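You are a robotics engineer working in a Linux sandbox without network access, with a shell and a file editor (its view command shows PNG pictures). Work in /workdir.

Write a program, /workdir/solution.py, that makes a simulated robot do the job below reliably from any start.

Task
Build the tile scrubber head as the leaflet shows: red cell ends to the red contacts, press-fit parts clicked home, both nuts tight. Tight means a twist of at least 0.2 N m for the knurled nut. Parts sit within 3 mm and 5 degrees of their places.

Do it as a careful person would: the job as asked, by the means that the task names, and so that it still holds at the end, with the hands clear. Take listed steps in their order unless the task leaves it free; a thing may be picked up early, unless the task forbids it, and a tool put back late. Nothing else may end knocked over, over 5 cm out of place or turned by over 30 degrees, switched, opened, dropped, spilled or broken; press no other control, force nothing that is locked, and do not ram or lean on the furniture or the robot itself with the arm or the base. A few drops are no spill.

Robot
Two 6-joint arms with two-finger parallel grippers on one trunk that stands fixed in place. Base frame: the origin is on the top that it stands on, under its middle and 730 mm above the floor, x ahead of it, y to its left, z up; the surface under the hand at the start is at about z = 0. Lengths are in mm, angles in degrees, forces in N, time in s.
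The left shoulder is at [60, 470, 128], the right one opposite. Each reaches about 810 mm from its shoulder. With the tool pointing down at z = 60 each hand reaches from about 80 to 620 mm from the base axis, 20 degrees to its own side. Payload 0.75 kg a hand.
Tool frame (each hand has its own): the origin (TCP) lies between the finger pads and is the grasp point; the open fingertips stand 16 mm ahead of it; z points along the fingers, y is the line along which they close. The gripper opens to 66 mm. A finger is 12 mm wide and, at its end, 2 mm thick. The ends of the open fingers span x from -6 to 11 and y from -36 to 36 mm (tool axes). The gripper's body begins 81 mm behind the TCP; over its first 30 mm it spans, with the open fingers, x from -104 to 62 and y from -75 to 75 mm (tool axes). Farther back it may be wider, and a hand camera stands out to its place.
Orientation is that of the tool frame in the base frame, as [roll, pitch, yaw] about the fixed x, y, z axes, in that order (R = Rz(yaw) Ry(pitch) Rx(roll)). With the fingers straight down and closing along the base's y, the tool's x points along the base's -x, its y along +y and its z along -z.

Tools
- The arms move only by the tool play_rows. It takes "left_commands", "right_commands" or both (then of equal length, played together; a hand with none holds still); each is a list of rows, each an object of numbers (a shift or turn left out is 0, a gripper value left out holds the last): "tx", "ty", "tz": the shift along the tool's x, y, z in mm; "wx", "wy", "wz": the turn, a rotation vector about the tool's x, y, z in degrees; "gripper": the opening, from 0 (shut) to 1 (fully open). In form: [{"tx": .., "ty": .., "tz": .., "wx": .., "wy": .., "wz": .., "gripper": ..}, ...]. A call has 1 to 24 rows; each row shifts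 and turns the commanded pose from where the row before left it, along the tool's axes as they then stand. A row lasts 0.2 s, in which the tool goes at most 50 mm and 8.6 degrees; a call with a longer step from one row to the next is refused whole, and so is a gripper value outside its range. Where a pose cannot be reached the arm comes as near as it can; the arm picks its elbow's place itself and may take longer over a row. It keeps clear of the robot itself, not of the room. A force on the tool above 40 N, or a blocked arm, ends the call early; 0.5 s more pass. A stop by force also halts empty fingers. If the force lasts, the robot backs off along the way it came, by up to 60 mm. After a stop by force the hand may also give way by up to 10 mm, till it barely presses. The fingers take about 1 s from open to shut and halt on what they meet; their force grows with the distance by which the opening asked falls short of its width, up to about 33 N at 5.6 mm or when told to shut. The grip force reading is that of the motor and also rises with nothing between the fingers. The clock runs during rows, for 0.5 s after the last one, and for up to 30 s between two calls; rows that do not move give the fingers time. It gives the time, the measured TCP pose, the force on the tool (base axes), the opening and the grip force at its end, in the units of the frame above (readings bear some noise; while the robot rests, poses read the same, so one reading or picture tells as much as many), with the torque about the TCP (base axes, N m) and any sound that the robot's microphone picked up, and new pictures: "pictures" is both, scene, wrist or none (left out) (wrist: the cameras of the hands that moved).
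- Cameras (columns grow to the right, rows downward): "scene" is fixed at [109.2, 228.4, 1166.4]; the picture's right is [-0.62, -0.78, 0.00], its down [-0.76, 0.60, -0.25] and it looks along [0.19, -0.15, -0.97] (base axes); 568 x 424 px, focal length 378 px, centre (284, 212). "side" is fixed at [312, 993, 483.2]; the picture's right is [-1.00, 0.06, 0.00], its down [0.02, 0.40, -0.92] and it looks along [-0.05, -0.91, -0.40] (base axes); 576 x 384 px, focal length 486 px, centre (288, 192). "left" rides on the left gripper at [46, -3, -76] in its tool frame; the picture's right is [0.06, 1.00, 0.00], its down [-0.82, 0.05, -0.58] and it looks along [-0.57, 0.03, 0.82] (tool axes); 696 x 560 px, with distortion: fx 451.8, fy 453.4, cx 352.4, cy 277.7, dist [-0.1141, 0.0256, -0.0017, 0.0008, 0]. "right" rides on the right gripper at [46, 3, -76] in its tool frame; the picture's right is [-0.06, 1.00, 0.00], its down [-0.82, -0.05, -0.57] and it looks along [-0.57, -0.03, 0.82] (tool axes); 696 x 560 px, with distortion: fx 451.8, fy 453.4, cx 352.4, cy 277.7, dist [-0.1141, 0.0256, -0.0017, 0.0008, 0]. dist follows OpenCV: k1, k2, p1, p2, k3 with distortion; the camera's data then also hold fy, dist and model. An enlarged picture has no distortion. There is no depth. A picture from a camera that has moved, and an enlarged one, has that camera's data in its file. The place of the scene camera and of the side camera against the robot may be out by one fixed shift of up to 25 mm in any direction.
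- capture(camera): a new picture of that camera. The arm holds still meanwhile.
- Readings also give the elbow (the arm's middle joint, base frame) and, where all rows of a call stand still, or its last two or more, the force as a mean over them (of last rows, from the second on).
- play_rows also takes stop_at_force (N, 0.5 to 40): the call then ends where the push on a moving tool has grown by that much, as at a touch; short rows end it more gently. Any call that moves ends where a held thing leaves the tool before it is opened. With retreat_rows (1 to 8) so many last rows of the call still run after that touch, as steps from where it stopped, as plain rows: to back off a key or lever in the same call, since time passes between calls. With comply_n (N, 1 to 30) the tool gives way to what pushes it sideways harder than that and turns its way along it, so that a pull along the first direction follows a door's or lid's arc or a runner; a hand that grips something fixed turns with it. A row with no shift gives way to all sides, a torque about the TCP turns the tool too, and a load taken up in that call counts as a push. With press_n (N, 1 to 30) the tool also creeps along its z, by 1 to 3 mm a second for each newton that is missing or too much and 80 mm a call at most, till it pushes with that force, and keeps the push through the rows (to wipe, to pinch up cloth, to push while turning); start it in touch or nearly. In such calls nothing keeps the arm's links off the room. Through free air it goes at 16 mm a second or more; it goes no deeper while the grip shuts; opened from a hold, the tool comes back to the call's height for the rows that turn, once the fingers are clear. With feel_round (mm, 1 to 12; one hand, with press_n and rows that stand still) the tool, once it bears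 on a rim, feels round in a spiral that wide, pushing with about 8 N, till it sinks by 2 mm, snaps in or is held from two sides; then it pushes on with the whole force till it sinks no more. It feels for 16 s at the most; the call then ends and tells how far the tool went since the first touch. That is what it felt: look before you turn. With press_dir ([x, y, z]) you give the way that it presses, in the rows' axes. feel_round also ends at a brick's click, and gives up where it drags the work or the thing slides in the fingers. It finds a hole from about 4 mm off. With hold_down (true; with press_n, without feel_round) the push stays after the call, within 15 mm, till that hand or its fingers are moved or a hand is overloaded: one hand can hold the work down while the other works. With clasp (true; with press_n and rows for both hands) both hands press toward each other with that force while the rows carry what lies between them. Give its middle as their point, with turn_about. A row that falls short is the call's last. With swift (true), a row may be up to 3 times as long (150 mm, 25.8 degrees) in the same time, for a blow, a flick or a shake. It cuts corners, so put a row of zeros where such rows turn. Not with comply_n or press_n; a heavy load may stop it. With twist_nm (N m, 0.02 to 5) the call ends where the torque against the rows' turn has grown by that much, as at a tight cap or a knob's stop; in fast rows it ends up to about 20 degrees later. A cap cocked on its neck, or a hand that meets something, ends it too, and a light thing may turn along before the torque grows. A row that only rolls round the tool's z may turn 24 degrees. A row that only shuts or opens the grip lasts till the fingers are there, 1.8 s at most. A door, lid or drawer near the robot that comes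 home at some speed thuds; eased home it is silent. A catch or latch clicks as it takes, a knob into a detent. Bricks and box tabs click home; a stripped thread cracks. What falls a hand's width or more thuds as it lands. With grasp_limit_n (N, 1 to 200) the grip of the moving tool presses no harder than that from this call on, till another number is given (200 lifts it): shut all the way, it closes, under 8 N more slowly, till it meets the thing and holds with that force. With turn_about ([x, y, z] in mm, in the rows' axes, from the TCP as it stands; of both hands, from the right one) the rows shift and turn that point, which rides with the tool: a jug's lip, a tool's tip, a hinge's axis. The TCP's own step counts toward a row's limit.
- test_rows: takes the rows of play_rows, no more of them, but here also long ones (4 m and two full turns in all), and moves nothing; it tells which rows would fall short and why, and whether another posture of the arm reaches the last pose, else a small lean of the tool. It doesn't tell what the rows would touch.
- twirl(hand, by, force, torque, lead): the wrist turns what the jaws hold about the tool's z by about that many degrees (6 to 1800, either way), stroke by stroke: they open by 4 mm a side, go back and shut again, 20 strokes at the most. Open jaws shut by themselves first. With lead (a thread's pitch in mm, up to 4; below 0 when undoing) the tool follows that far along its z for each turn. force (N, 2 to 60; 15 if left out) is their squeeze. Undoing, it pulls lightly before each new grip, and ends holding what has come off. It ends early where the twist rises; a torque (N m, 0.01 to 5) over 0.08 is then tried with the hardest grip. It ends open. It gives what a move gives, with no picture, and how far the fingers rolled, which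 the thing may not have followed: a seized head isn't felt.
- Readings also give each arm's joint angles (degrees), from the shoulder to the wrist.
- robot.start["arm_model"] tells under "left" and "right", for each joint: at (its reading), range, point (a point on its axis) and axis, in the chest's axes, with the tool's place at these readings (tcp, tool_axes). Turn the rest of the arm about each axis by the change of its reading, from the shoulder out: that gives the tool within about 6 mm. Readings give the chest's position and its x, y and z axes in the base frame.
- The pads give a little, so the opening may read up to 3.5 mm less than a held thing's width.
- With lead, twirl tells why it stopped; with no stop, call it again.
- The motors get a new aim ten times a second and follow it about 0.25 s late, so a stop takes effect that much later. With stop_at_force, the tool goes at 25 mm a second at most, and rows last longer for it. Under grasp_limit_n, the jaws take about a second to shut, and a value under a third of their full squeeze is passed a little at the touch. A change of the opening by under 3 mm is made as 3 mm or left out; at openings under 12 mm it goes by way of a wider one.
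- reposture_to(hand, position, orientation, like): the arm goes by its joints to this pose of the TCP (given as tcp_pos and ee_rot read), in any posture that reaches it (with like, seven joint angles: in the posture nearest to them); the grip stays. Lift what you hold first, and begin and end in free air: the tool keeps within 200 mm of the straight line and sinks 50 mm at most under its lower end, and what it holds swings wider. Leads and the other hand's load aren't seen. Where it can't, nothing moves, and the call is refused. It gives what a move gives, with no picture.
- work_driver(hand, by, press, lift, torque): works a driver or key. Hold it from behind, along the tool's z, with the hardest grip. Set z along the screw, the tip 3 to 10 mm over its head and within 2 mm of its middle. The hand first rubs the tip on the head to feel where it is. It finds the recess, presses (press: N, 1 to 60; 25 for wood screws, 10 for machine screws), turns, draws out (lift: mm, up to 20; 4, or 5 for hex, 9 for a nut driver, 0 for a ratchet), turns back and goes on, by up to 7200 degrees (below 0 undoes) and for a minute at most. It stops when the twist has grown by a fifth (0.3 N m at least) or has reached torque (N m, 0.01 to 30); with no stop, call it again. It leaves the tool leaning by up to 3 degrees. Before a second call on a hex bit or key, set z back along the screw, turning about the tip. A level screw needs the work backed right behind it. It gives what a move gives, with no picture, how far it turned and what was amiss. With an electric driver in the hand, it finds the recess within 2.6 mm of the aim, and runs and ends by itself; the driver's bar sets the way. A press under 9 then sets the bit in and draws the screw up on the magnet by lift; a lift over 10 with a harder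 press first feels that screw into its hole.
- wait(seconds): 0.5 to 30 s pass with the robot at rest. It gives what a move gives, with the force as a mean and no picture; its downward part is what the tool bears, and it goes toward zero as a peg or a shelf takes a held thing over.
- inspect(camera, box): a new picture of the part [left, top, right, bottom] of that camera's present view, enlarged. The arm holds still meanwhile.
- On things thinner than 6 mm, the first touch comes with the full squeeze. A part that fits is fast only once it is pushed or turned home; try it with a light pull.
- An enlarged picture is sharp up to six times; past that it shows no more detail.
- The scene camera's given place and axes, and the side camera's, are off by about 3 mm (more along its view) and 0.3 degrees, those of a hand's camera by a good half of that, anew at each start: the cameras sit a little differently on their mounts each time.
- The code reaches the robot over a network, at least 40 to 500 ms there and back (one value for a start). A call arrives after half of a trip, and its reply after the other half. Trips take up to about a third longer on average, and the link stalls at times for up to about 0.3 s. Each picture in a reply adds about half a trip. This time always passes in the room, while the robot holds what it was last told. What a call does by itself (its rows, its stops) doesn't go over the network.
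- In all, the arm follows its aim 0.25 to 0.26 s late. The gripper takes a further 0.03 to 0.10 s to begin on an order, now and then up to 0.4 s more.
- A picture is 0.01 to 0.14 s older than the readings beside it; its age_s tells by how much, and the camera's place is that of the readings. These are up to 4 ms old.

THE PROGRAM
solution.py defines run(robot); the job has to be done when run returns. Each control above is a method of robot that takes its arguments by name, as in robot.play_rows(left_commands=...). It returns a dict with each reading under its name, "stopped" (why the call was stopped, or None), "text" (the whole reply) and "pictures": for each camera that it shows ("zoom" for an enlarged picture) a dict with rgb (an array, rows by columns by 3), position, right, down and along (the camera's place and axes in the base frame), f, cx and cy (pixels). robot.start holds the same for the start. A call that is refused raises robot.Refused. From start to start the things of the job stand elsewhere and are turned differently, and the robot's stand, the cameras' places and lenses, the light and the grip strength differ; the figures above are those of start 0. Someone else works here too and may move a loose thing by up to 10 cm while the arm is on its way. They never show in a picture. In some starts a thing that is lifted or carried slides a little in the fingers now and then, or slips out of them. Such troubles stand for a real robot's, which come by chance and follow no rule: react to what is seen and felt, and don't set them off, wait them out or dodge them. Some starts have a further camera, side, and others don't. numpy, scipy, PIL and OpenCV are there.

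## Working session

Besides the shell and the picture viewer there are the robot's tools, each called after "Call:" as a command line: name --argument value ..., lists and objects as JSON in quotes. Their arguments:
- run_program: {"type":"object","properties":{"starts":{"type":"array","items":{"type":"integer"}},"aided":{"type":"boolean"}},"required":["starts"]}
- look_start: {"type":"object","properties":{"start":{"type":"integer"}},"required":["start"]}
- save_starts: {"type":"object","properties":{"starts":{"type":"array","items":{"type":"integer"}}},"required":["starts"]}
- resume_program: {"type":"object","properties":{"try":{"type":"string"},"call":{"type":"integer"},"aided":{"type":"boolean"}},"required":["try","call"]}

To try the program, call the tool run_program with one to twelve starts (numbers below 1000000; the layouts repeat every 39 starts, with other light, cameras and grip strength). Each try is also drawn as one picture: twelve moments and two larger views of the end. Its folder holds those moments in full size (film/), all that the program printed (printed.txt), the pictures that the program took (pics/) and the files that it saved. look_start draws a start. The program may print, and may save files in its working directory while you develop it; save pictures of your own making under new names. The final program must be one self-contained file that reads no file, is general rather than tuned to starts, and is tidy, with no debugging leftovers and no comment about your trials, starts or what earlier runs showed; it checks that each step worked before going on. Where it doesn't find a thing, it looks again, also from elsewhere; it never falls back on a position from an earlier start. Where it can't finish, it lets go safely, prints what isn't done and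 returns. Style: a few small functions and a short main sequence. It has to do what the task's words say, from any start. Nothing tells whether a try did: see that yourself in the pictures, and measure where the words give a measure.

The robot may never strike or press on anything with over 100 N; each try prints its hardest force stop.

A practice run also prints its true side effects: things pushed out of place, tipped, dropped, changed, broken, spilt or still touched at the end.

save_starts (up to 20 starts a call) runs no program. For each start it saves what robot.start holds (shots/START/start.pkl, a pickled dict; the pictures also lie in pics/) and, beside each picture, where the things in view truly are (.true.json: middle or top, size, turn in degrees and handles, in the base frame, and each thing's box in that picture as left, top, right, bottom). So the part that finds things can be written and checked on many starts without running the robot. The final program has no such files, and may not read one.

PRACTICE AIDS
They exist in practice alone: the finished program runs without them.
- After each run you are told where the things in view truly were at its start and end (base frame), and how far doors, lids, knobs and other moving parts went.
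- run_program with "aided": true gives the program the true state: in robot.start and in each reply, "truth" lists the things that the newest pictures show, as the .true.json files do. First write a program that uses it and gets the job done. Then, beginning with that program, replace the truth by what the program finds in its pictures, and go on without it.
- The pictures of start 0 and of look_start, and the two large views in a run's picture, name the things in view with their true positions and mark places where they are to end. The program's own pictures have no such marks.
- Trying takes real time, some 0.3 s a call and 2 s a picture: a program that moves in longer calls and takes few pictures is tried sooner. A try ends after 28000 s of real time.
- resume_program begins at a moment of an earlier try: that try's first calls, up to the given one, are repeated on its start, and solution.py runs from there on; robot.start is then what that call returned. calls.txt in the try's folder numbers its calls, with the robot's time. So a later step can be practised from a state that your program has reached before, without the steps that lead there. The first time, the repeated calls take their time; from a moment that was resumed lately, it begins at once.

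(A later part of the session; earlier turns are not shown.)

```bash
cd /workdir; cat src/a_geom.py src/b_shape.py
```

```text
"""Builds the tile scrubber head with two soft arms, guided by model fits in the camera pictures."""
import collections
import functools
import itertools
import math

import cv2
import numpy as np
from scipy.spatial import ConvexHull, cKDTree
from scipy.spatial.transform import Rotation

# ---------------------------------------------------------------- poses and arm kinematics

UP = np.array([0.0, 0.0, 1.0])
SIDE = {"left": -1, "right": 1}
UPPER_ARM, ELBOW_OFFSET, FOREARM, WRIST_TO_TCP = 300.0, 60.0, 300.0, 200.0


def turn(vector):
    """Rotation matrix of a rotation vector in degrees."""
    return cv2.Rodrigues(np.radians(np.asarray(vector, float)))[0]


def turn_of(rotation):
    """Rotation vector, in degrees, of a rotation matrix."""
    return Rotation.from_matrix(rotation[:3, :3]).as_rotvec(degrees=True)


def rx(angle):
    return turn([angle, 0, 0])


def ry(angle):
    return turn([0, angle, 0])


def rz(angle):
    return turn([0, 0, angle])


def frame(position=(0, 0, 0), rotation=np.eye(3)):
    pose = np.eye(4)
    pose[:3, :3], pose[:3, 3] = rotation, position
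    return pose


def inv(pose):
    return frame(-pose[:3, :3].T @ pose[:3, 3], pose[:3, :3].T)


def apply(pose, points):
    return np.asarray(points, float) @ pose[:3, :3].T + pose[:3, 3]


def shifted(pose, shift):
    return frame(pose[:3, 3] + shift, pose[:3, :3])


def nudged(pose, step):
    """The pose after a shift and a turn about its own origin, both along the outer axes."""
    return frame(pose[:3, 3] + step[:3], turn(step[3:]) @ pose[:3, :3])


def gap(pose, goal):
    """The step that `nudged` needs to bring pose to goal."""
    return np.r_[goal[:3, 3] - pose[:3, 3], turn_of(goal[:3, :3] @ pose[:3, :3].T)]


def norm(vector):
    return np.linalg.norm(vector, axis=-1)


def unit(vector):
    return vector / np.maximum(norm(vector), 1e-9)[..., None]


def tilt_of(pose):
    return math.degrees(math.acos(np.clip(pose[2, 2], -1, 1)))


def shoulder(hand):
    return np.array([60.0, -470.0 * SIDE[hand], 128.0])


def forward(hand, joints):
    """Tool pose, and a point and the direction of each joint's axis."""
    side, rotation, point = SIDE[hand], np.eye(3), shoulder(hand)
    spin, bend = np.array([0.0, 0.0, side]), np.array([0.0, 1.0, 0.0])
    links = [(spin, (0, 0, 0)), (bend, (ELBOW_OFFSET, 0, UPPER_ARM)), (bend, (0, 0, FOREARM)),
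             (spin, (0, 0, 0)), (bend, (0, 0, 0)), (spin, (0, 0, WRIST_TO_TCP))]
    points, axes = [], []
    for angle, (axis, link) in zip(joints, links):
        points.append(point)
        axes.append(rotation @ axis)
        rotation = rotation @ turn(axis * angle)
        point = point + rotation @ link
    return frame(point, rotation), np.array(points), np.array(axes)


def jacobian(hand, joints):
    """Tool shift (mm) and turn (degrees) for one degree of each joint."""
    pose, points, axes = forward(hand, joints)
    return np.vstack([np.radians(np.cross(axes, pose[:3, 3] - points)).T, axes.T])


def inverse(hand, poses):
    """Joint angles for tool poses, with the elbow up and the wrist bent down; NaN out of reach."""
    side = SIDE[hand]
    x, y, z = np.moveaxis(poses[..., :3, 3] - WRIST_TO_TCP * poses[..., :3, 2] - shoulder(hand), -1, 0)
    upper, crank = math.hypot(UPPER_ARM, ELBOW_OFFSET), math.atan2(ELBOW_OFFSET, UPPER_ARM)
    cosine = (x * x + y * y + z * z - upper ** 2 - FOREARM ** 2) / (2 * upper * FOREARM)
    bend, heading = np.arccos(np.where(np.abs(cosine) < 1, cosine, np.nan)), np.arctan2(y, x)
    lean = np.arctan2(np.hypot(x, y), z) - np.arctan2(FOREARM * np.sin(bend), upper + FOREARM * cosine) - crank
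    pitch = lean + bend + crank
    across = np.stack([-np.sin(heading), np.cos(heading), 0 * heading], -1)
    along = np.stack([np.cos(heading) * np.sin(pitch), np.sin(heading) * np.sin(pitch), np.cos(pitch)], -1)
    wrist = np.stack([np.cross(across, along), across, along], -2) @ poses[..., :3, :3]
    return np.degrees(np.stack([
        side * heading, lean, bend + crank, side * np.arctan2(wrist[..., 1, 2], wrist[..., 0, 2]),
        np.arccos(np.clip(wrist[..., 2, 2], -1, 1)), side * np.arctan2(wrist[..., 2, 1], -wrist[..., 2, 0])], -1))
# ---------------------------------------------------------------- shapes

class Shape:
    """Edges to look for in pictures, and the convex solids that hide them."""

    def __init__(self, spacing=1.5):
        self.spacing = spacing
        self.edges = np.zeros((0, 13))  # point, tangent, two face normals, weight
        self.cones, self.solids = [], []

    def line(self, start, end, normals=(0,) * 6, weight=1.0):
        start, end = np.asarray(start, float), np.asarray(end, float)
        count = max(1, round(norm(end - start) / self.spacing))
        points = start + (np.arange(count)[:, None] + 0.5) / count * (end - start)
        rest = np.tile(np.r_[unit(end - start), normals, weight], (count, 1))
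        self.edges = np.vstack([self.edges, np.c_[points, rest]])
        return self

    def outline(self, corners, z, weight=1.0):
        for start, end in zip(corners, np.roll(corners, -1, axis=0)):
            self.line([*start, z], [*end, z], weight=weight)
        return self

    def ring(self, radius, z, at=(0, 0), weight=1.0):
        count = max(12, round(2 * math.pi * radius / self.spacing))
        points, tangents = circle(radius, z, at, count), np.cross(UP, circle(1, 0, (0, 0), count))
        self.edges = np.vstack([self.edges, np.c_[points, tangents, np.zeros((count, 6)), np.full(count, weight)]])
        return self

    def solid(self, corners):
        self.solids.append(np.asarray(corners, float))
        return self

    def turned(self, profile, at=(0, 0)):
        """A round body; profile lists (radius, z, weight of the ring there) from the bottom up."""
        for radius, z, weight in profile:
            if weight:
                self.ring(radius, z, at, weight)
        for (r0, z0, _), (r1, z1, _) in zip(profile, profile[1:]):
            if z1 > z0:
                self.solid(np.vstack([circle(r0, z0, at, 16), circle(r1, z1, at, 16)]))
            if z1 > z0 + 1.8:
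                self.cones.append((*at, r0, z0, r1, z1))
        return self

    def block(self, size, z0, z1, at=(0, 0), foot=1.0):
        corners = rectangle(size, at)
        self.outline(corners, z1)
        if foot:
            self.outline(corners, z0, foot)
        for corner in corners:
            self.line([*corner, z0], [*corner, z1])
        return self.solid([[*corner, z] for corner in corners for z in (z0, z1)])

    def hoop(self, inner, outer, z0, z1):
        """The solids of a round wall."""
        for angle in range(0, 360, 30):
            self.solid([rz(angle + more) @ [r, 0, z] for more in (0, 30) for r in (inner * 1.035, outer) for z in (z0, z1)])
        return self

    def gear(self, teeth, root, tip, z0, z1, land=0.14, base=0.32):
        """A toothed disc; land and base are a tooth's half widths at tip and root, in pitches."""
        angles = (np.arange(teeth)[:, None] + [-base, -land, land, base]).ravel() * 2 * math.pi / teeth
        corners = np.c_[np.cos(angles), np.sin(angles)] * np.tile([root, tip, tip, root], teeth)[:, None]
        for start, end in zip(corners, np.roll(corners, -1, axis=0)):
            outward = unit(np.cross([*(end - start), 0], UP))
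            for z, cap in ((z0, -UP), (z1, UP)):
                self.line([*start, z], [*end, z], np.r_[outward, cap], 0.5)
        for corner in corners[1::4] + corners[2::4]:
            self.line([*corner / 2, z0 + 1], [*corner / 2, z1 - 1], np.r_[unit(corner), 0, unit(corner), 0], 0.1)
        middle = 0.7 * root + 0.3 * tip
        return self.solid(np.vstack([circle(middle, z0, (0, 0), 16), circle(middle, z1, (0, 0), 16)]))

    def planes(self):
        """The faces of all solids, and the index at which each solid's faces start."""
        faces = [np.unique(ConvexHull(solid).equations.round(4), axis=0) for solid in self.solids]
        return np.vstack(faces).astype(np.float32), np.cumsum([0] + [len(f) for f in faces[:-1]])

    def depth_of(self, points):
        """How deep each point lies in the solids; negative outside."""
        planes, starts = self.planes
        return -np.maximum.reduceat(points @ planes[:, :3].T + planes[:, 3], starts, axis=-1).min(axis=-1)

    def hides(self, eye, points, margin=-0.3):
        """Which points lie behind the solids, grown by margin, as seen from eye."""
        planes, starts = self.planes
        at_eye = planes[:, :3] @ eye.astype(np.float32) + planes[:, 3] - margin
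        slope = (points - eye).astype(np.float32) @ planes[:, :3].T
        slope[slope == 0] = 1e-6
        crossing = -at_eye / slope
        enter = np.maximum.reduceat(np.where(slope < 0, crossing, 0), starts, axis=1)
        leave = np.minimum.reduceat(np.where(slope > 0, crossing, 1), starts, axis=1)
        return (enter < np.minimum(leave, 1)).any(axis=1)

    def candidates(self, eye):
        """Points, tangents and weights of all edges and of the round bodies' outlines from eye."""
        found = [self.edges[:, [0, 1, 2, 3, 4, 5, 12]]]
        for x, y, r0, z0, r1, z1 in self.cones:
            off = eye[:2] - (x, y)
            radius_at_eye = r0 + (r1 - r0) * (eye[2] - z0) / (z1 - z0)
            spread = math.acos(np.clip(radius_at_eye / max(norm(off), 1e-6), -1, 1))
            count = max(1, round((z1 - z0) / self.spacing))
            for angle in math.atan2(off[1], off[0]) + np.array([spread, -spread]):
                start, end = (np.array([x + r * math.cos(angle), y + r * math.sin(angle), z]) for r, z in ((r0, z0), (r1, z1)))
                points = start + (np.arange(count)[:, None] + 0.5) / count * (end - start)
                found.append(np.c_[points, np.tile(np.r_[unit(end - start), 0.3 < spread < 2.8], (count, 1))])
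        found = np.vstack(found)
        sight = eye - self.edges[:, :3]
        facing = np.maximum((sight * self.edges[:, 6:9]).sum(1), (sight * self.edges[:, 9:12]).sum(1))
        found[:len(facing), 6] *= facing >= 0
        return found


class Group:
    """Several placed shapes that are fitted as one."""

    def __init__(self, pieces):
        self.pieces, self.spacing = pieces, 2.5

    def hides(self, eye, points, margin=-0.3):
        hidden = np.zeros(len(points), bool)
        for shape, pose in self.pieces:
            back = inv(pose)
            hidden[~hidden] = shape.hides(apply(back, eye), apply(back, points[~hidden]), margin)
        return hidden

    def candidates(self, eye):
        found = [(shape.candidates(apply(inv(pose), eye)), pose) for shape, pose in self.pieces]
        return np.vstack([np.c_[apply(pose, e[:, :3]), e[:, 3:6] @ pose[:3, :3].T, e[:, 6]] for e, pose in found])


def circle(radius, z, at, count):
    angles = np.arange(count) * 2 * math.pi / count
    return np.c_[at[0] + radius * np.cos(angles), at[1] + radius * np.sin(angles), np.full(count, float(z))]


def rectangle(size, at=(0, 0)):
    return np.array([[-1, -1], [1, -1], [1, 1], [-1, 1]]) * np.asarray(size) / 2 + at
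```

```bash
cd /workdir; cat src/c_view.py
```

```text
# ---------------------------------------------------------------- pictures and model fits

TONES = np.array([[0.33, 0.33, 0.33], [1.3, -1.3, 0.0], [0.55, 0.55, -1.1]], np.float32)
PALETTE = {  # lightness, redness and yellowness, against the board's
    "board": [(0, 0, 0), (-0.6, 0.02, 0.05), (-0.3, 0.2, 0.05)],
    "table": [(0.1, -0.1, -0.21), (-0.25, -0.09, -0.18), (-0.7, -0.07, -0.14)],
    "grey": [(0.1, -0.24, -0.42), (-0.1, -0.24, -0.42)],
    "dark": [(-0.35, -0.22, -0.39), (-0.7, -0.22, -0.39), (-1.2, -0.17, -0.3)],
    "white": [(0.15, -0.18, -0.3), (0.45, -0.19, -0.31), (0.5, -0.23, -0.4)],
    "yellow": [(0, 0.05, 0.55), (-0.1, 0.03, 1.0), (-0.7, 0.08, 0.55), (0.4, -0.05, 0.45)],
    "orange": [(-0.2, 0.54, 0.74), (-0.5, 0.62, 1.1), (0.1, 0.38, 0.4)],
    "red": [(-0.42, 1.09, 0.24), (0, 0.6, -0.05)],
    "green": [(-0.45, -1.1, -0.24), (-0.1, -0.8, -0.25)],
    "blue": [(-0.1, -0.65, -1.05), (0.3, -0.4, -0.75)],
    "teal": [(-0.2, -1.03, -0.76), (-0.8, -0.85, -0.6)],
}
TONE_STEP, TONE_CELLS = np.array([0.08, 0.025, 0.025], np.float32), np.array([41, 121, 121])


@functools.cache
def colour_table():
    """The index of the nearest palette colour for each cell of tones."""
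    names = np.array([index for index, tones in enumerate(PALETTE.values()) for _ in tones], np.uint8)
    cells = (np.moveaxis(np.indices(TONE_CELLS), 0, -1) - TONE_CELLS // 2) * TONE_STEP
    weights = [0.3, 1, 1]
    return names[cKDTree(np.vstack(list(PALETTE.values())) * weights).query(cells * weights)[1]]


class View:
    """One picture with its camera's pose, the board's tone in that camera, and what stands in the way."""

    def __init__(self, picture, pose=None, screens=(), board=None):
        self.rgb, self.screens, self.board = picture["rgb"], list(screens), board
        self.pose = camera_pose(picture) if pose is None else pose
        self.focal = np.array([picture["f"], picture.get("fy", picture["f"])])
        self.centre = np.array([picture["cx"], picture["cy"]]) - 0.5
        self.distortion = np.array(picture.get("dist", np.zeros(5)), float)
        self.size = np.array(self.rgb.shape[1::-1])
        self.tones = np.log(cv2.GaussianBlur(self.rgb.astype(np.float32), (0, 0), 0.9) + 14) @ TONES.T
        self.slopes = [cv2.Sobel(self.tones, cv2.CV_32F, x, 1 - x, scale=1 / 8) for x in (1, 0)]
        self.grain = float(np.median(norm(self.slopes[0][::4, ::4])))
        self._blurred = {}

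    def blurred(self, stride):
        """The slopes, spread so far that a search with this stride misses no edge."""
        if stride not in self._blurred:
            sigma = 0.5 * stride
            self._blurred[stride] = [cv2.GaussianBlur(s, (0, 0), sigma) * math.sqrt(1 + sigma) for s in self.slopes]
        return self._blurred[stride]

    def tone_at(self, points):
        """The commonest warm tone at these points."""
        x, y = self.pixels(points[self.shows(points)]).astype(int).T
        tones = self.tones[y, x]
        kin = (norm((tones[:, None] - tones)[..., 1:]) < 0.05) & (tones[:, 2] > 0.15)
        return np.median(tones[kin[kin.sum(axis=1).argmax()]], axis=0)

    def colours(self):
        """Each pixel's index in the palette."""
        cells = np.clip((self.tones - self.board) / TONE_STEP + TONE_CELLS / 2, 0, TONE_CELLS - 1).astype(np.int16)
        return colour_table()[cells[..., 0], cells[..., 1], cells[..., 2]]

    def sharp(self):
        """Which pixels lie on a clear edge."""
        return np.hypot(*(norm(slope) for slope in self.slopes)) > 0.02 + 3 * self.grain

    def likeness(self, colours):
        """1 where the picture has one of these colours, -1 where not, 0 where the view is blocked."""
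        like = np.array([1 if name in colours else -1 for name in PALETTE], np.int8)[self.colours]
        for shape, pose, _ in self.screens:
            self.paint(like, shape, pose, 0)
        return like

    def paint(self, canvas, shape, pose, value):
        for solid in shape.solids:
            fill(canvas, self.pixels(apply(pose, solid)), value)

    def pixels(self, points):
        local = apply(inv(self.pose), points)
        flat = local[..., :2] / np.maximum(local[..., 2:], 5.0)
        x, y = flat[..., 0], flat[..., 1]
        k1, k2, p1, p2, _ = self.distortion
        square = np.minimum(x * x + y * y, 2.0)
        skew = np.stack([2 * p1 * x * y + p2 * (square + 2 * x * x), p1 * (square + 2 * y * y) + 2 * p2 * x * y], -1)
        return (flat * (1 + k1 * square + k2 * square ** 2)[..., None] + skew) * self.focal + self.centre

    def on_plane(self, pixels, z):
        """Where the rays through these pixels meet the level plane at height z."""
        flat = cv2.undistortPoints(((np.reshape(pixels, (-1, 1, 2)) - self.centre) / self.focal), np.eye(3), self.distortion)
        rays = np.c_[flat[:, 0], np.ones(len(flat))] @ self.pose[:3, :3].T
        return self.pose[:3, 3] + rays * ((z - self.pose[2, 3]) / np.minimum(rays[:, 2], -0.05))[:, None]

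    def scale_at(self, point):
        """Pixels for one millimetre at this point."""
        return self.focal[0] / max((point - self.pose[:3, 3]) @ self.pose[:3, 2], 20.0)

    def shows(self, points, border=4):
        pixels = self.pixels(points)
        inside = ((pixels > border) & (pixels < self.size - 1 - border)).all(axis=1)
        for shape, pose, margin in self.screens:
            back = inv(pose)
            inside[inside] = ~shape.hides(apply(back, self.pose[:3, 3]), apply(back, points[inside]), margin)
        return inside

    def visible_edges(self, shape, pose):
        """Indices, and point, tangent and weight, of the shape's edge samples that the camera sees."""
        eye = apply(inv(pose), self.pose[:3, 3])
        edges = shape.candidates(eye)
        endwise = np.abs((unit(eye - edges[:, :3]) * edges[:, 3:6]).sum(1)) > 0.94
        index = np.flatnonzero((edges[:, 6] > 0) & ~endwise)
        index = index[self.shows(apply(pose, edges[index, :3]))]
        index = index[~shape.hides(eye, edges[index, :3])]
        return index, edges[index]

    def trace(self, edges, pose):
        """World points, pixels and picture normals of edge samples."""
        points = apply(pose, edges[:, :3])
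        pixels = self.pixels(points)
        along = unit(self.pixels(points + 0.2 * edges[:, 3:6] @ pose[:3, :3].T) - pixels)
        return points, pixels, along[:, ::-1] * [1, -1]

    def strength(self, pixels, normals, slopes=None):
        """From 0 to 1, how clear an edge with these normals lies at these pixels (samples x offsets)."""
        grid = pixels.astype(np.float32)
        gx, gy = (cv2.remap(s, grid, None, cv2.INTER_LINEAR) for s in slopes or self.slopes)
        nx, ny = normals[:, 0, None, None].astype(np.float32), normals[:, 1, None, None].astype(np.float32)
        across, along = norm(gx * nx + gy * ny), norm(gx * ny - gy * nx)
        clear = np.maximum(across - 0.9 * along - 0.5 * self.grain, 0)
        return clear / (clear + 0.02 + self.grain)

    def match(self, pixels, normals, reach):
        """Offset along each normal to the best edge within reach, and that edge's strength."""
        offsets = np.arange(-math.ceil(reach) - 1, math.ceil(reach) + 1.1, 0.5 if reach < 6 else 1.0)
        profile = self.strength(pixels[:, None] + offsets[:, None] * normals[:, None], normals)
        before, middle, after = profile[:, :-2], profile[:, 1:-1], profile[:, 2:]
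        peaks = middle * ((middle >= before) & (middle > after))
        best = np.argmax(peaks * np.exp(-0.5 * (offsets[1:-1] / (0.6 * reach)) ** 2), axis=1)
        before, middle, after, peak = (a[np.arange(len(best)), best] for a in (before, middle, after, peaks))
        vertex = np.clip(0.5 * (before - after) / np.minimum(before - 2 * middle + after, -1e-6), -0.5, 0.5)
        return offsets[1:-1][best] + vertex * (offsets[1] - offsets[0]), peak

    def pull(self, points, normals, pivot):
        """How far each edge sample moves along its normal for each unit of a `nudged` step about pivot."""
        pixels = self.pixels(points)
        shift = np.stack([((self.pixels(points + 0.1 * axis) - pixels) * normals).sum(1) * 10 for axis in np.eye(3)], 1)
        return np.c_[shift, np.radians(np.cross(points - pivot, shift))]


def fill(canvas, pixels, value):
    cv2.fillConvexPoly(canvas, cv2.convexHull((pixels * 8).astype(np.int32)), value, shift=3)


def camera_pose(picture):
    axes = np.column_stack([picture["right"], picture["down"], picture["along"]])
    return frame(picture["position"], Rotation.from_matrix(axes).as_matrix())


class Fit:
    """A shape's pose in a picture, the share and the length (mm) of its edges that agree, and their information matrix."""

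    def __init__(self, pose, score=0.0, evidence=-1e3, information=np.zeros((6, 6))):
        self.pose, self.score, self.evidence, self.information = pose, score, evidence, information


def refine(view, shape, pose, prior, stiffness, reaches=(8, 5, 3, 2, 2)):
    """Pulls a pose onto the picture's edges; stiffness is the information matrix of the prior pose."""
    for reach in reaches:
        _, edges = view.visible_edges(shape, pose)
        if len(edges) < 12:
            return Fit(pose)
        points, pixels, normals = view.trace(edges, pose)
        offsets, strength = view.match(pixels, normals, reach)
        pull, step, off = view.pull(points, normals, pose[:3, 3]), np.zeros(6), gap(prior, pose)
        for width in (0.6 * reach, 0.4 * reach, 0.3 * reach):
            weight = edges[:, 6] * strength / (1 + ((offsets - pull @ step) / width) ** 2) ** 2
            information = (pull.T * weight) @ pull / max(1.0, 0.15 * reach ** 2)
            drive = (pull.T * weight) @ offsets / max(1.0, 0.15 * reach ** 2)
            step = np.linalg.solve(information + stiffness, drive - stiffness @ off)
        pose = nudged(pose, step)
    agreement = strength * np.exp(-0.5 * ((offsets - pull @ step) / 1.2) ** 2)
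    cell = max(2.0, shape.spacing * view.scale_at(pose[:3, 3]))
    _, index, crowd = np.unique((pixels // cell) @ [1, 4096], return_inverse=True, return_counts=True)
    evidence = ((agreement - 0.25) / crowd[index]).sum() * cell / view.scale_at(pose[:3, 3])
    return Fit(pose, float(np.average(agreement, weights=edges[:, 6])), evidence, information)


def firmness(shift, angle):
    """Information matrix for these standard deviations, in mm and degrees."""
    return np.diag(1 / np.r_[np.broadcast_to(shift, 3), np.broadcast_to(angle, 3)].astype(float) ** 2)


def best_shifts(view, shape, pose, reach, stride, count=1):
    """Scores and pixel shifts of the best places for the shape's edges within reach pixels."""
    _, edges = view.visible_edges(shape, pose)
    if len(edges) < 12:
        return []
    edges = edges[::max(1, len(edges) // 150)]
    _, pixels, normals = view.trace(edges, pose)
    steps = np.arange(-(reach // stride), reach // stride + 1) * stride
    shifts = np.stack(np.meshgrid(steps, steps), -1).reshape(-1, 2)
    scores = edges[:, 6] @ view.strength(pixels[:, None] + shifts, normals, view.blurred(stride)) / edges[:, 6].sum()
    table = scores.reshape(len(steps), -1).astype(np.float32)
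    peaks = np.flatnonzero(table == cv2.dilate(table, np.ones((3, 3))))
    return [(scores[i], shifts[i]) for i in peaks[np.argsort(-scores[peaks])][:count]]
```

```bash
cd /workdir; cat src/d_parts.py src/e_find.py
```

```text
# ---------------------------------------------------------------- the parts, in the housing's frame
# The world's origin is the middle of the housing's underside, on the board's top.

TABLE, DECK = -17.0, 25.0
RIM, BOSS = DECK + 31.45, DECK + 15.1
IDLER_PINS, DRIVE_PINS, STUDS = [(0, 18), (0, -18)], [(0, 60), (0, -60)], [(-56, 0), (56, 0)]
CRADLES, WELL, FUSE_SOCKET, MODULE_SOCKET = [(-43, 55), (-43, -55)], (26.75, 18), (44, 78.05), (44, -55)


def box(x, y, z):
    return list(itertools.product(x, y, z))


def housing_shape():
    shape, inside = Shape(2.5), rectangle((137.8, 231.9))
    shape.outline(inside, RIM).outline(inside, DECK).ring(14.1, DECK, WELL)
    shape.solid(box((-69, 69), (-116, 116), (0, DECK))).solid(box((73, 105), (-13, 13), (14, 44)))
    for k in (-1, 1):
        shape.line([k * 72.8, -110, RIM], [k * 72.8, 110, RIM]).line([-64, k * 119.8, RIM], [64, k * 119.8, RIM])
        shape.solid(box((k * 68.9, k * 72.8), (-119.8, 119.8), (0, RIM)))
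        shape.solid(box((-72.8, 72.8), (k * 115.95, k * 119.8), (0, RIM)))
    for at in IDLER_PINS + DRIVE_PINS:
        shape.turned([(6.26, DECK, 1), (6.26, BOSS, 1), (2.88, BOSS, 1), (2.88, BOSS + 11.8, 0), (1.84, BOSS + 13, 1)], at)
    for at in STUDS:
        shape.turned([(6.95, DECK, 1), (6.95, RIM + 0.4, 1), (3.1, RIM + 0.4, 1), (3.1, RIM + 16.1, 0), (2, RIM + 17.3, 1)], at)
    for x, y in CRADLES:
        shape.block((10.55, 50.9), DECK, DECK + 2.4, (x, y), foot=0)
        for k in (-1, 1):
            shape.block((15.6, 3.75), DECK, DECK + 16.6, (x, y + k * 35.2))
            for across in (-10.9, 10.9):
                shape.block((2.7, 5.5), DECK, DECK + 12.95, (x + across, y + k * 24))
    for at, outer, inner in ((FUSE_SOCKET, (17.75, 23.7), (10.4, 16.75)), (MODULE_SOCKET, (25.7, 37.7), (18.45, 30.8))):
        shape.block(outer, DECK, DECK + 9.25, at).outline(rectangle(inner, at), DECK + 9.25)
    return shape


def plug_shape(body, foot):
    sole = rectangle(np.subtract(foot, 3.6))
    shape = Shape(1.0).block(body, 10, 26).block(foot, 1.8, 9.99).outline(sole, 0, 0.5)
    return shape.solid(np.vstack([np.c_[sole, np.zeros(4)], np.c_[rectangle(foot), np.full(4, 1.8)]]))


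def gear_shapes(teeth, root, tip, z0, z1, hub, bore=0.0, mouth=0.0):
    """The shape with its teeth, and a rough one without them."""
    middle = (root + tip) / 2
    shapes = Shape(1.0).gear(teeth, root, tip, z0, z1), Shape(1.5).turned([(middle, z0, 1), (middle, z1, 1)])
    for shape in shapes:
        shape.turned(hub)
        if bore:
            shape.ring(bore, max(z1, hub[-1][1]) + 0.01).ring(mouth, -0.01)
    return shapes


def ring_shape():
    shape = Shape(2.5).ring(54.4, 0).ring(54.4, 8.5, weight=0.5).ring(20.55, 8.51).ring(20.55, 0)
    shape.ring(31.9, 29, weight=0.4).ring(53.9, 29, weight=0.4)
    return shape.hoop(20.55, 54.4, 0, 8.5).hoop(32.2, 53.6, 8.5, 28.8)


def plate_shape():
    shape = Shape(2.5).block((146, 240), 0, 3, foot=0.3).block((26, 6), 3, 23, foot=0.7)
    for at in DRIVE_PINS:
        shape.turned([(11.9, 3, 0.5), (11.9, 5, 1)], at).ring(6.86, 5.01, at)
    for at in STUDS:
        shape.ring(4.1, 3.01, at)
    return shape


def attitudes(most_tilt, step, spins):
    """Rotations that cover all directions of an axis up to a tilt, with these spins about the axis."""
    found = []
    for tilt in np.arange(0, most_tilt + 1, step):
        count = max(1, round(360 / step * math.sin(math.radians(tilt))))
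        found += [rz(360 * k / count) @ ry(tilt) @ rz(spin) for k in range(count) for spin in spins]
    return np.array(found)


Handle = collections.namedtuple("Handle", "width low high yaw offset", defaults=(0, 0))


class Kind:
    """A sort of part. Its rests are the (tilt, spin) in which it can lie on a flat top, the likeliest first."""

    def __init__(self, name, shapes, colours, handles, rests, teeth=0, boxy=False):
        self.name, self.colours, self.handles, self.teeth, self.boxy = name, colours, handles, teeth, boxy
        self.shape, self.rough = shapes if teeth else (shapes, shapes)
        points = np.vstack([self.shape.edges[:, :3], *self.shape.solids])
        self.corners = points[ConvexHull(points, qhull_options="C-0.05").vertices]
        self.middle = np.array([0, 0, points[:, 2].max() / 2])
        self.radius = norm(points - self.middle).max()
        self.rests = [ry(tilt) @ rz(spin) for tilt, spin in rests]
        self.attitudes = attitudes(135 if rests[0] == LIES else 180 if len(rests) > 1 else 45, 22.5 if boxy else 15, np.arange(8) * 22.5 if boxy else [0])

    def headings(self, rest, step):
        """All the ways, step degrees apart, in which the part can point while it lies in this rest."""
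        span = 360 if abs(rest[2, 2]) < 0.99 else 180 if self.boxy else 1
        return np.array([rz(yaw) @ rest for yaw in np.arange(0, span, step)])

    def tidy(self, pose):
        """The same placing, spun about the part's axis so that it compares with the rests."""
        x, y, _ = pose[2, :3]
        spin = 180 * (x + y > 0) if self.boxy else math.degrees(math.atan2(-y, -x))
        return pose @ frame(rotation=rz(spin))


STANDS, LIES, HEADS = (0, 0), (90, 0), (180, 0)
HOUSING = housing_shape()
FUSE = Kind("fuse", plug_shape((20, 14), (15.9, 9.6)), ["yellow"], [Handle(14, 10, 26), Handle(20, 10, 26, 90)],
            [STANDS, (90, 90), LIES, HEADS], boxy=True)
MODULE = Kind("control module", plug_shape((34, 22), (29.8, 17.7)), ["green"], [Handle(22, 10, 26), Handle(34, 10, 26, 90)],
              [STANDS, (90, 90), LIES, HEADS], boxy=True)
MOTOR = Kind("motor", Shape(1.0).turned([(11.9, 0, 0.5), (14, 2, 0.5), (14, 31.1, 1), (13.7, 31.11, 0), (13.7, 32.9, 0.5),
                                         (13.4, 33.9, 0.5), (2, 33.9, 0.5), (2, 45, 1)]),
             ["dark", "white"], [Handle(28, 2, 32)], [STANDS, LIES])
CELL = Kind("cell", Shape(1.0).turned([(8, 0, 0.5), (8.9, 1, 0.5), (8.9, 52.7, 1), (8.9, 64, 0.5), (8, 65, 0.5)]),
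            ["blue", "red"], [Handle(17.8, 26, 39)], [LIES])
IDLER = Kind("idler gear", gear_shapes(24, 15.5, 17.5, 0, 7.4, [(7.2, 7.4, 0.5), (7.2, 15, 1)], 3.08, 4.15), ["white"],
             [Handle(14.4, 7.4, 15), Handle(34.6, 0, 7.4)], [STANDS, LIES, HEADS], teeth=24)
PINION = Kind("pinion", gear_shapes(12, 6.55, 8.5, 0, 8, [(5.3, 8, 0.5), (5.3, 16, 1)], 2.2, 3), ["yellow"],
              [Handle(10.6, 8, 16), Handle(16.6, 0, 8)], [STANDS, LIES, HEADS], teeth=12)
DRIVE = Kind("drive gear", gear_shapes(31, 21.45, 23.5, 0, 7, [(5.35, 7, 0.5), (5.35, 47.7, 0.7), (3.65, 50, 0.7)]), ["orange"],
             [Handle(10.7, 7, 47.7)], [STANDS, (114, 0)], teeth=31)
PLATE = Kind("sole plate", plate_shape(), ["grey"], [Handle(6, 3, 23)], [STANDS], boxy=True)
NUT = Kind("knurled nut", gear_shapes(20, 12.24, 13, 4.4, 14, [(7.4, 0, 1), (7.4, 4.4, 0.5)], 3.28, 4.13), ["yellow"],
           [Handle(25.8, 4.4, 14)], [STANDS, LIES, HEADS], teeth=20)
DISC = Kind("driving disc", Shape(2.5).turned([(54.3, 0, 0.5), (54.3, 3, 1), (19.4, 3, 0.7), (19.4, 16, 1)]).ring(6.66, 16.01),
            ["dark"], [Handle(38.8, 3, 16)], [STANDS])
RING = Kind("brush ring", ring_shape(), ["white", "yellow", "grey"], [Handle(22, 8.5, 29, 0, 42.9)], [STANDS])
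LOCK = Kind("brush lock", Shape(1.5).turned([(26, 0, 1), (26, 1.8, 1), (10.5, 1.8, 0.5), (10.5, 14.2, 0.5), (9.25, 16, 0.5)]),
            ["red"], [Handle(21, 1.8, 14.2)], [STANDS, HEADS])
# ---------------------------------------------------------------- heights, and finding parts

class Terrain:
    """The height of everything over the table, on a grid of millimetres."""
    CORNER, CELLS = np.array([-520, -700]), np.array([880, 1400])

    def __init__(self, pieces, under=None):
        self.heights = np.full(self.CELLS, TABLE, np.float32) if under is None else under.heights.copy()
        for shape, pose in pieces:
            planes, starts = shape.planes
            for solid, faces in zip(shape.solids, np.split(planes, starts[1:])):
                normals = faces[:, :3] @ pose[:3, :3].T
                self.raise_to(apply(pose, solid), normals, faces[:, 3] - normals @ pose[:3, 3])

    def raise_to(self, corners, normals, offsets):
        low, high = self.cells(corners.min(axis=0)), self.cells(corners.max(axis=0)) + 1
        x, y = np.ogrid[low[0]:high[0], low[1]:high[1]]
        top, bottom = np.full(high - low, np.inf), np.full(high - low, -np.inf)
        for (a, b, c), offset in zip(normals, offsets):
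            z = -(a * (x + self.CORNER[0]) + b * (y + self.CORNER[1]) + offset) / (c if abs(c) > 1e-4 else 1e-4)
            top, bottom = (np.minimum(top, z), bottom) if c > -1e-4 else (top, np.maximum(bottom, z))
        patch = self.heights[low[0]:high[0], low[1]:high[1]]
        np.maximum(patch, top, out=patch, where=top >= bottom, casting="unsafe")

    def cells(self, points):
        return np.clip(points[..., :2] - self.CORNER + 0.5, 0, self.CELLS - 1).astype(np.int32)

    def grown(self, margin):
        wider = Terrain([], self)
        wider.heights = cv2.dilate(self.heights, cv2.getStructuringElement(cv2.MORPH_ELLIPSE, (2 * margin + 1,) * 2))
        return wider

    def clearance(self, points):
        """The least height over the terrain in each set of points."""
        cells = self.cells(points)
        return (points[..., 2] - self.heights[cells[..., 0], cells[..., 1]]).min(axis=-1)


def grounded(view, kind, poses, terrain):
    """The poses, slid along the line of sight till the part touches the terrain."""
    poses = poses.copy()
    corners = kind.corners @ poses[:, :3, :3].swapaxes(1, 2)
    sight = poses[:, :3, 3] + poses[:, :3, :3] @ kind.middle - view.pose[:3, 3]
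    for _ in range(2):
        height = np.clip(terrain.clearance(corners + poses[:, None, :3, 3]), -40, 40)
        poses[:, :3, 3] -= sight * (height / np.minimum(sight[:, 2], -0.3 * norm(sight)))[:, None]
    return poses


def posed(kind, middle, rotations):
    poses = np.tile(np.eye(4), (len(rotations), 1, 1))
    poses[:, :3, :3], poses[:, :3, 3] = rotations, middle - rotations @ kind.middle
    return poses


def cover(view, kind, like, poses, reach):
    """Shifts each pose by up to reach (mm) to where its outline best covers the part's colours; gives covers and poses."""
    middle = apply(poses[0], kind.middle)
    scale, inner = view.scale_at(middle), 24
    outer = inner + math.ceil(16 * reach / kind.radius)
    half = round(outer / 16 * kind.radius * scale)
    zoom, centre = outer / half, view.pixels(middle).round()
    crop = cv2.warpAffine(like.view(np.uint8), np.c_[np.eye(2), half - centre], (2 * half, 2 * half), flags=cv2.INTER_NEAREST)
    patch = cv2.resize(crop.view(np.int8).astype(np.float32), (2 * outer, 2 * outer), interpolation=cv2.INTER_AREA)
    outlines = [(view.pixels(solid @ poses[:, :3, :3].swapaxes(1, 2) + poses[:, None, :3, 3]) - centre + 0.5) * zoom + inner - 0.5
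                for solid in kind.rough.solids]
    covers, poses = np.zeros(len(poses)), poses.copy()
    for index, pose in enumerate(poses):
        template = np.zeros((2 * inner, 2 * inner), np.float32)
        for outline in outlines:
            fill(template, outline[index], 1)
        _, best, _, place = cv2.minMaxLoc(cv2.matchTemplate(patch, template, cv2.TM_CCORR))
        covers[index] = best / (math.pi * 16 ** 2)
        pose[:3, 3] += view.pose[:3, :2] @ (np.array(place) + inner - outer) / zoom / scale
    return covers, poses


def polish(view, kind, pose, stiffness):
    """The fit of a part's full shape, teeth and all, from a pose that is nearly right."""
    reaches = np.maximum(view.scale_at(pose[:3, 3]) * np.array([1.2, 0.8, 0.6, 0.5, 0.4]), 2)
    starts = [pose @ frame(rotation=rz(90 * k / kind.teeth)) for k in range(4)] if kind.teeth else [pose]
    best = max((refine(view, kind.shape, start, start, stiffness, reaches[:2]) for start in starts), key=lambda fit: fit.evidence)
    return refine(view, kind.shape, best.pose, best.pose, stiffness, reaches[2:])


def search(view, kind, like, poses, reach, stiffness, tries=10):
    """The best fit of a part near one of these poses; its merit joins the edges' and the colours' evidence."""
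    def rated(fits):
        covers, _ = cover(view, kind, like, np.array([fit.pose for fit in fits]), 1.0)
        for fit, share in zip(fits, covers):
            fit.merit = fit.evidence / (2 * math.pi * kind.radius) + share
        return sorted(fits, key=lambda fit: -fit.merit)

    covers, poses = cover(view, kind, like, poses, reach)
    size = min(kind.radius, 30) * view.scale_at(poses[0, :3, 3])
    reaches = np.maximum(size * np.array([0.16, 0.11, 0.08]), 2.5)
    rough = rated([refine(view, kind.rough, pose, pose, stiffness, reaches) for pose in poses[np.argsort(-covers)[:tries]]])
    unlike = [fit for fit in rough if fit.pose[:3, 2] @ rough[0].pose[:3, 2] < 0.8 or kind.boxy and fit is not rough[0]]
    return rated([polish(view, kind, fit.pose, stiffness) for fit in rough[:1] + unlike[:2]])[0]


def seeds(view, kind, like, scale):
    """Pixels where the part's colours gather in a sharp spot of its size, the clearest first."""
    step = max(1, int(kind.radius * scale / 6))
    own, sharp = (cv2.resize(layer.view(np.uint8) * 255, None, fx=1 / step, fy=1 / step, interpolation=cv2.INTER_AREA) / np.float32(255)
                  for layer in (like > 0, view.sharp))
    sigma = 0.45 * kind.radius * scale / step
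    spots = cv2.GaussianBlur(own, (0, 0), sigma) - cv2.GaussianBlur(own, (0, 0), 2.2 * sigma)
    y, x = np.nonzero((spots == cv2.dilate(spots, np.ones((5, 5)))) & (spots > 0.08))
    clearness = spots * np.minimum(cv2.GaussianBlur(sharp, (0, 0), 1.5 * sigma) * kind.radius * scale, 3)
    return (np.c_[x, y][np.argsort(-clearness[y, x])] + 0.5) * step - 0.5


def recognise(view, kind, like, point, terrain):
    """The best fit of a loose part at a point: in one of its rests, unless it clearly leans."""
    def fit_of(rotations, tilt, tries):
        poses = grounded(view, kind, posed(kind, point, rotations), terrain)
        return search(view, kind, like, poses, 0.5 * kind.radius, firmness((6, 6, 3), (tilt, tilt, 10)), tries)

    fits = [fit_of(kind.headings(rest, min(15, 600 / kind.radius)), 0.4, 3) for rest in kind.rests]
    for fit in fits[1:]:
        fit.merit -= 0.05
    if kind.radius < 100:
        uneven = np.ptp(terrain.heights[tuple(terrain.cells(point + circle(kind.radius + 5, 0, (0, 0), 12)).T)]) > 3
        fits.append(fit_of(kind.attitudes, 10, 8))
        fits[-1].merit -= 0.08 if uneven else 0.25
    return max(fits, key=lambda fit: fit.merit)


def locate(view, kind, terrain, wanted, around, known=(), most=3):
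    """Fits of a loose part at those spots of its colours for which wanted(point) holds, the best first."""
    like = view.likeness(kind.colours)
    for shape, pose in known:
        view.paint(like, shape, pose, -1)
    spots = seeds(view, kind, like, view.scale_at(around))
    points = [point for point in view.on_plane(spots, around[2]) if wanted(point)] if len(spots) else []
    return sorted((recognise(view, kind, like, point, terrain) for point in points[:most]), key=lambda fit: -fit.merit)
```

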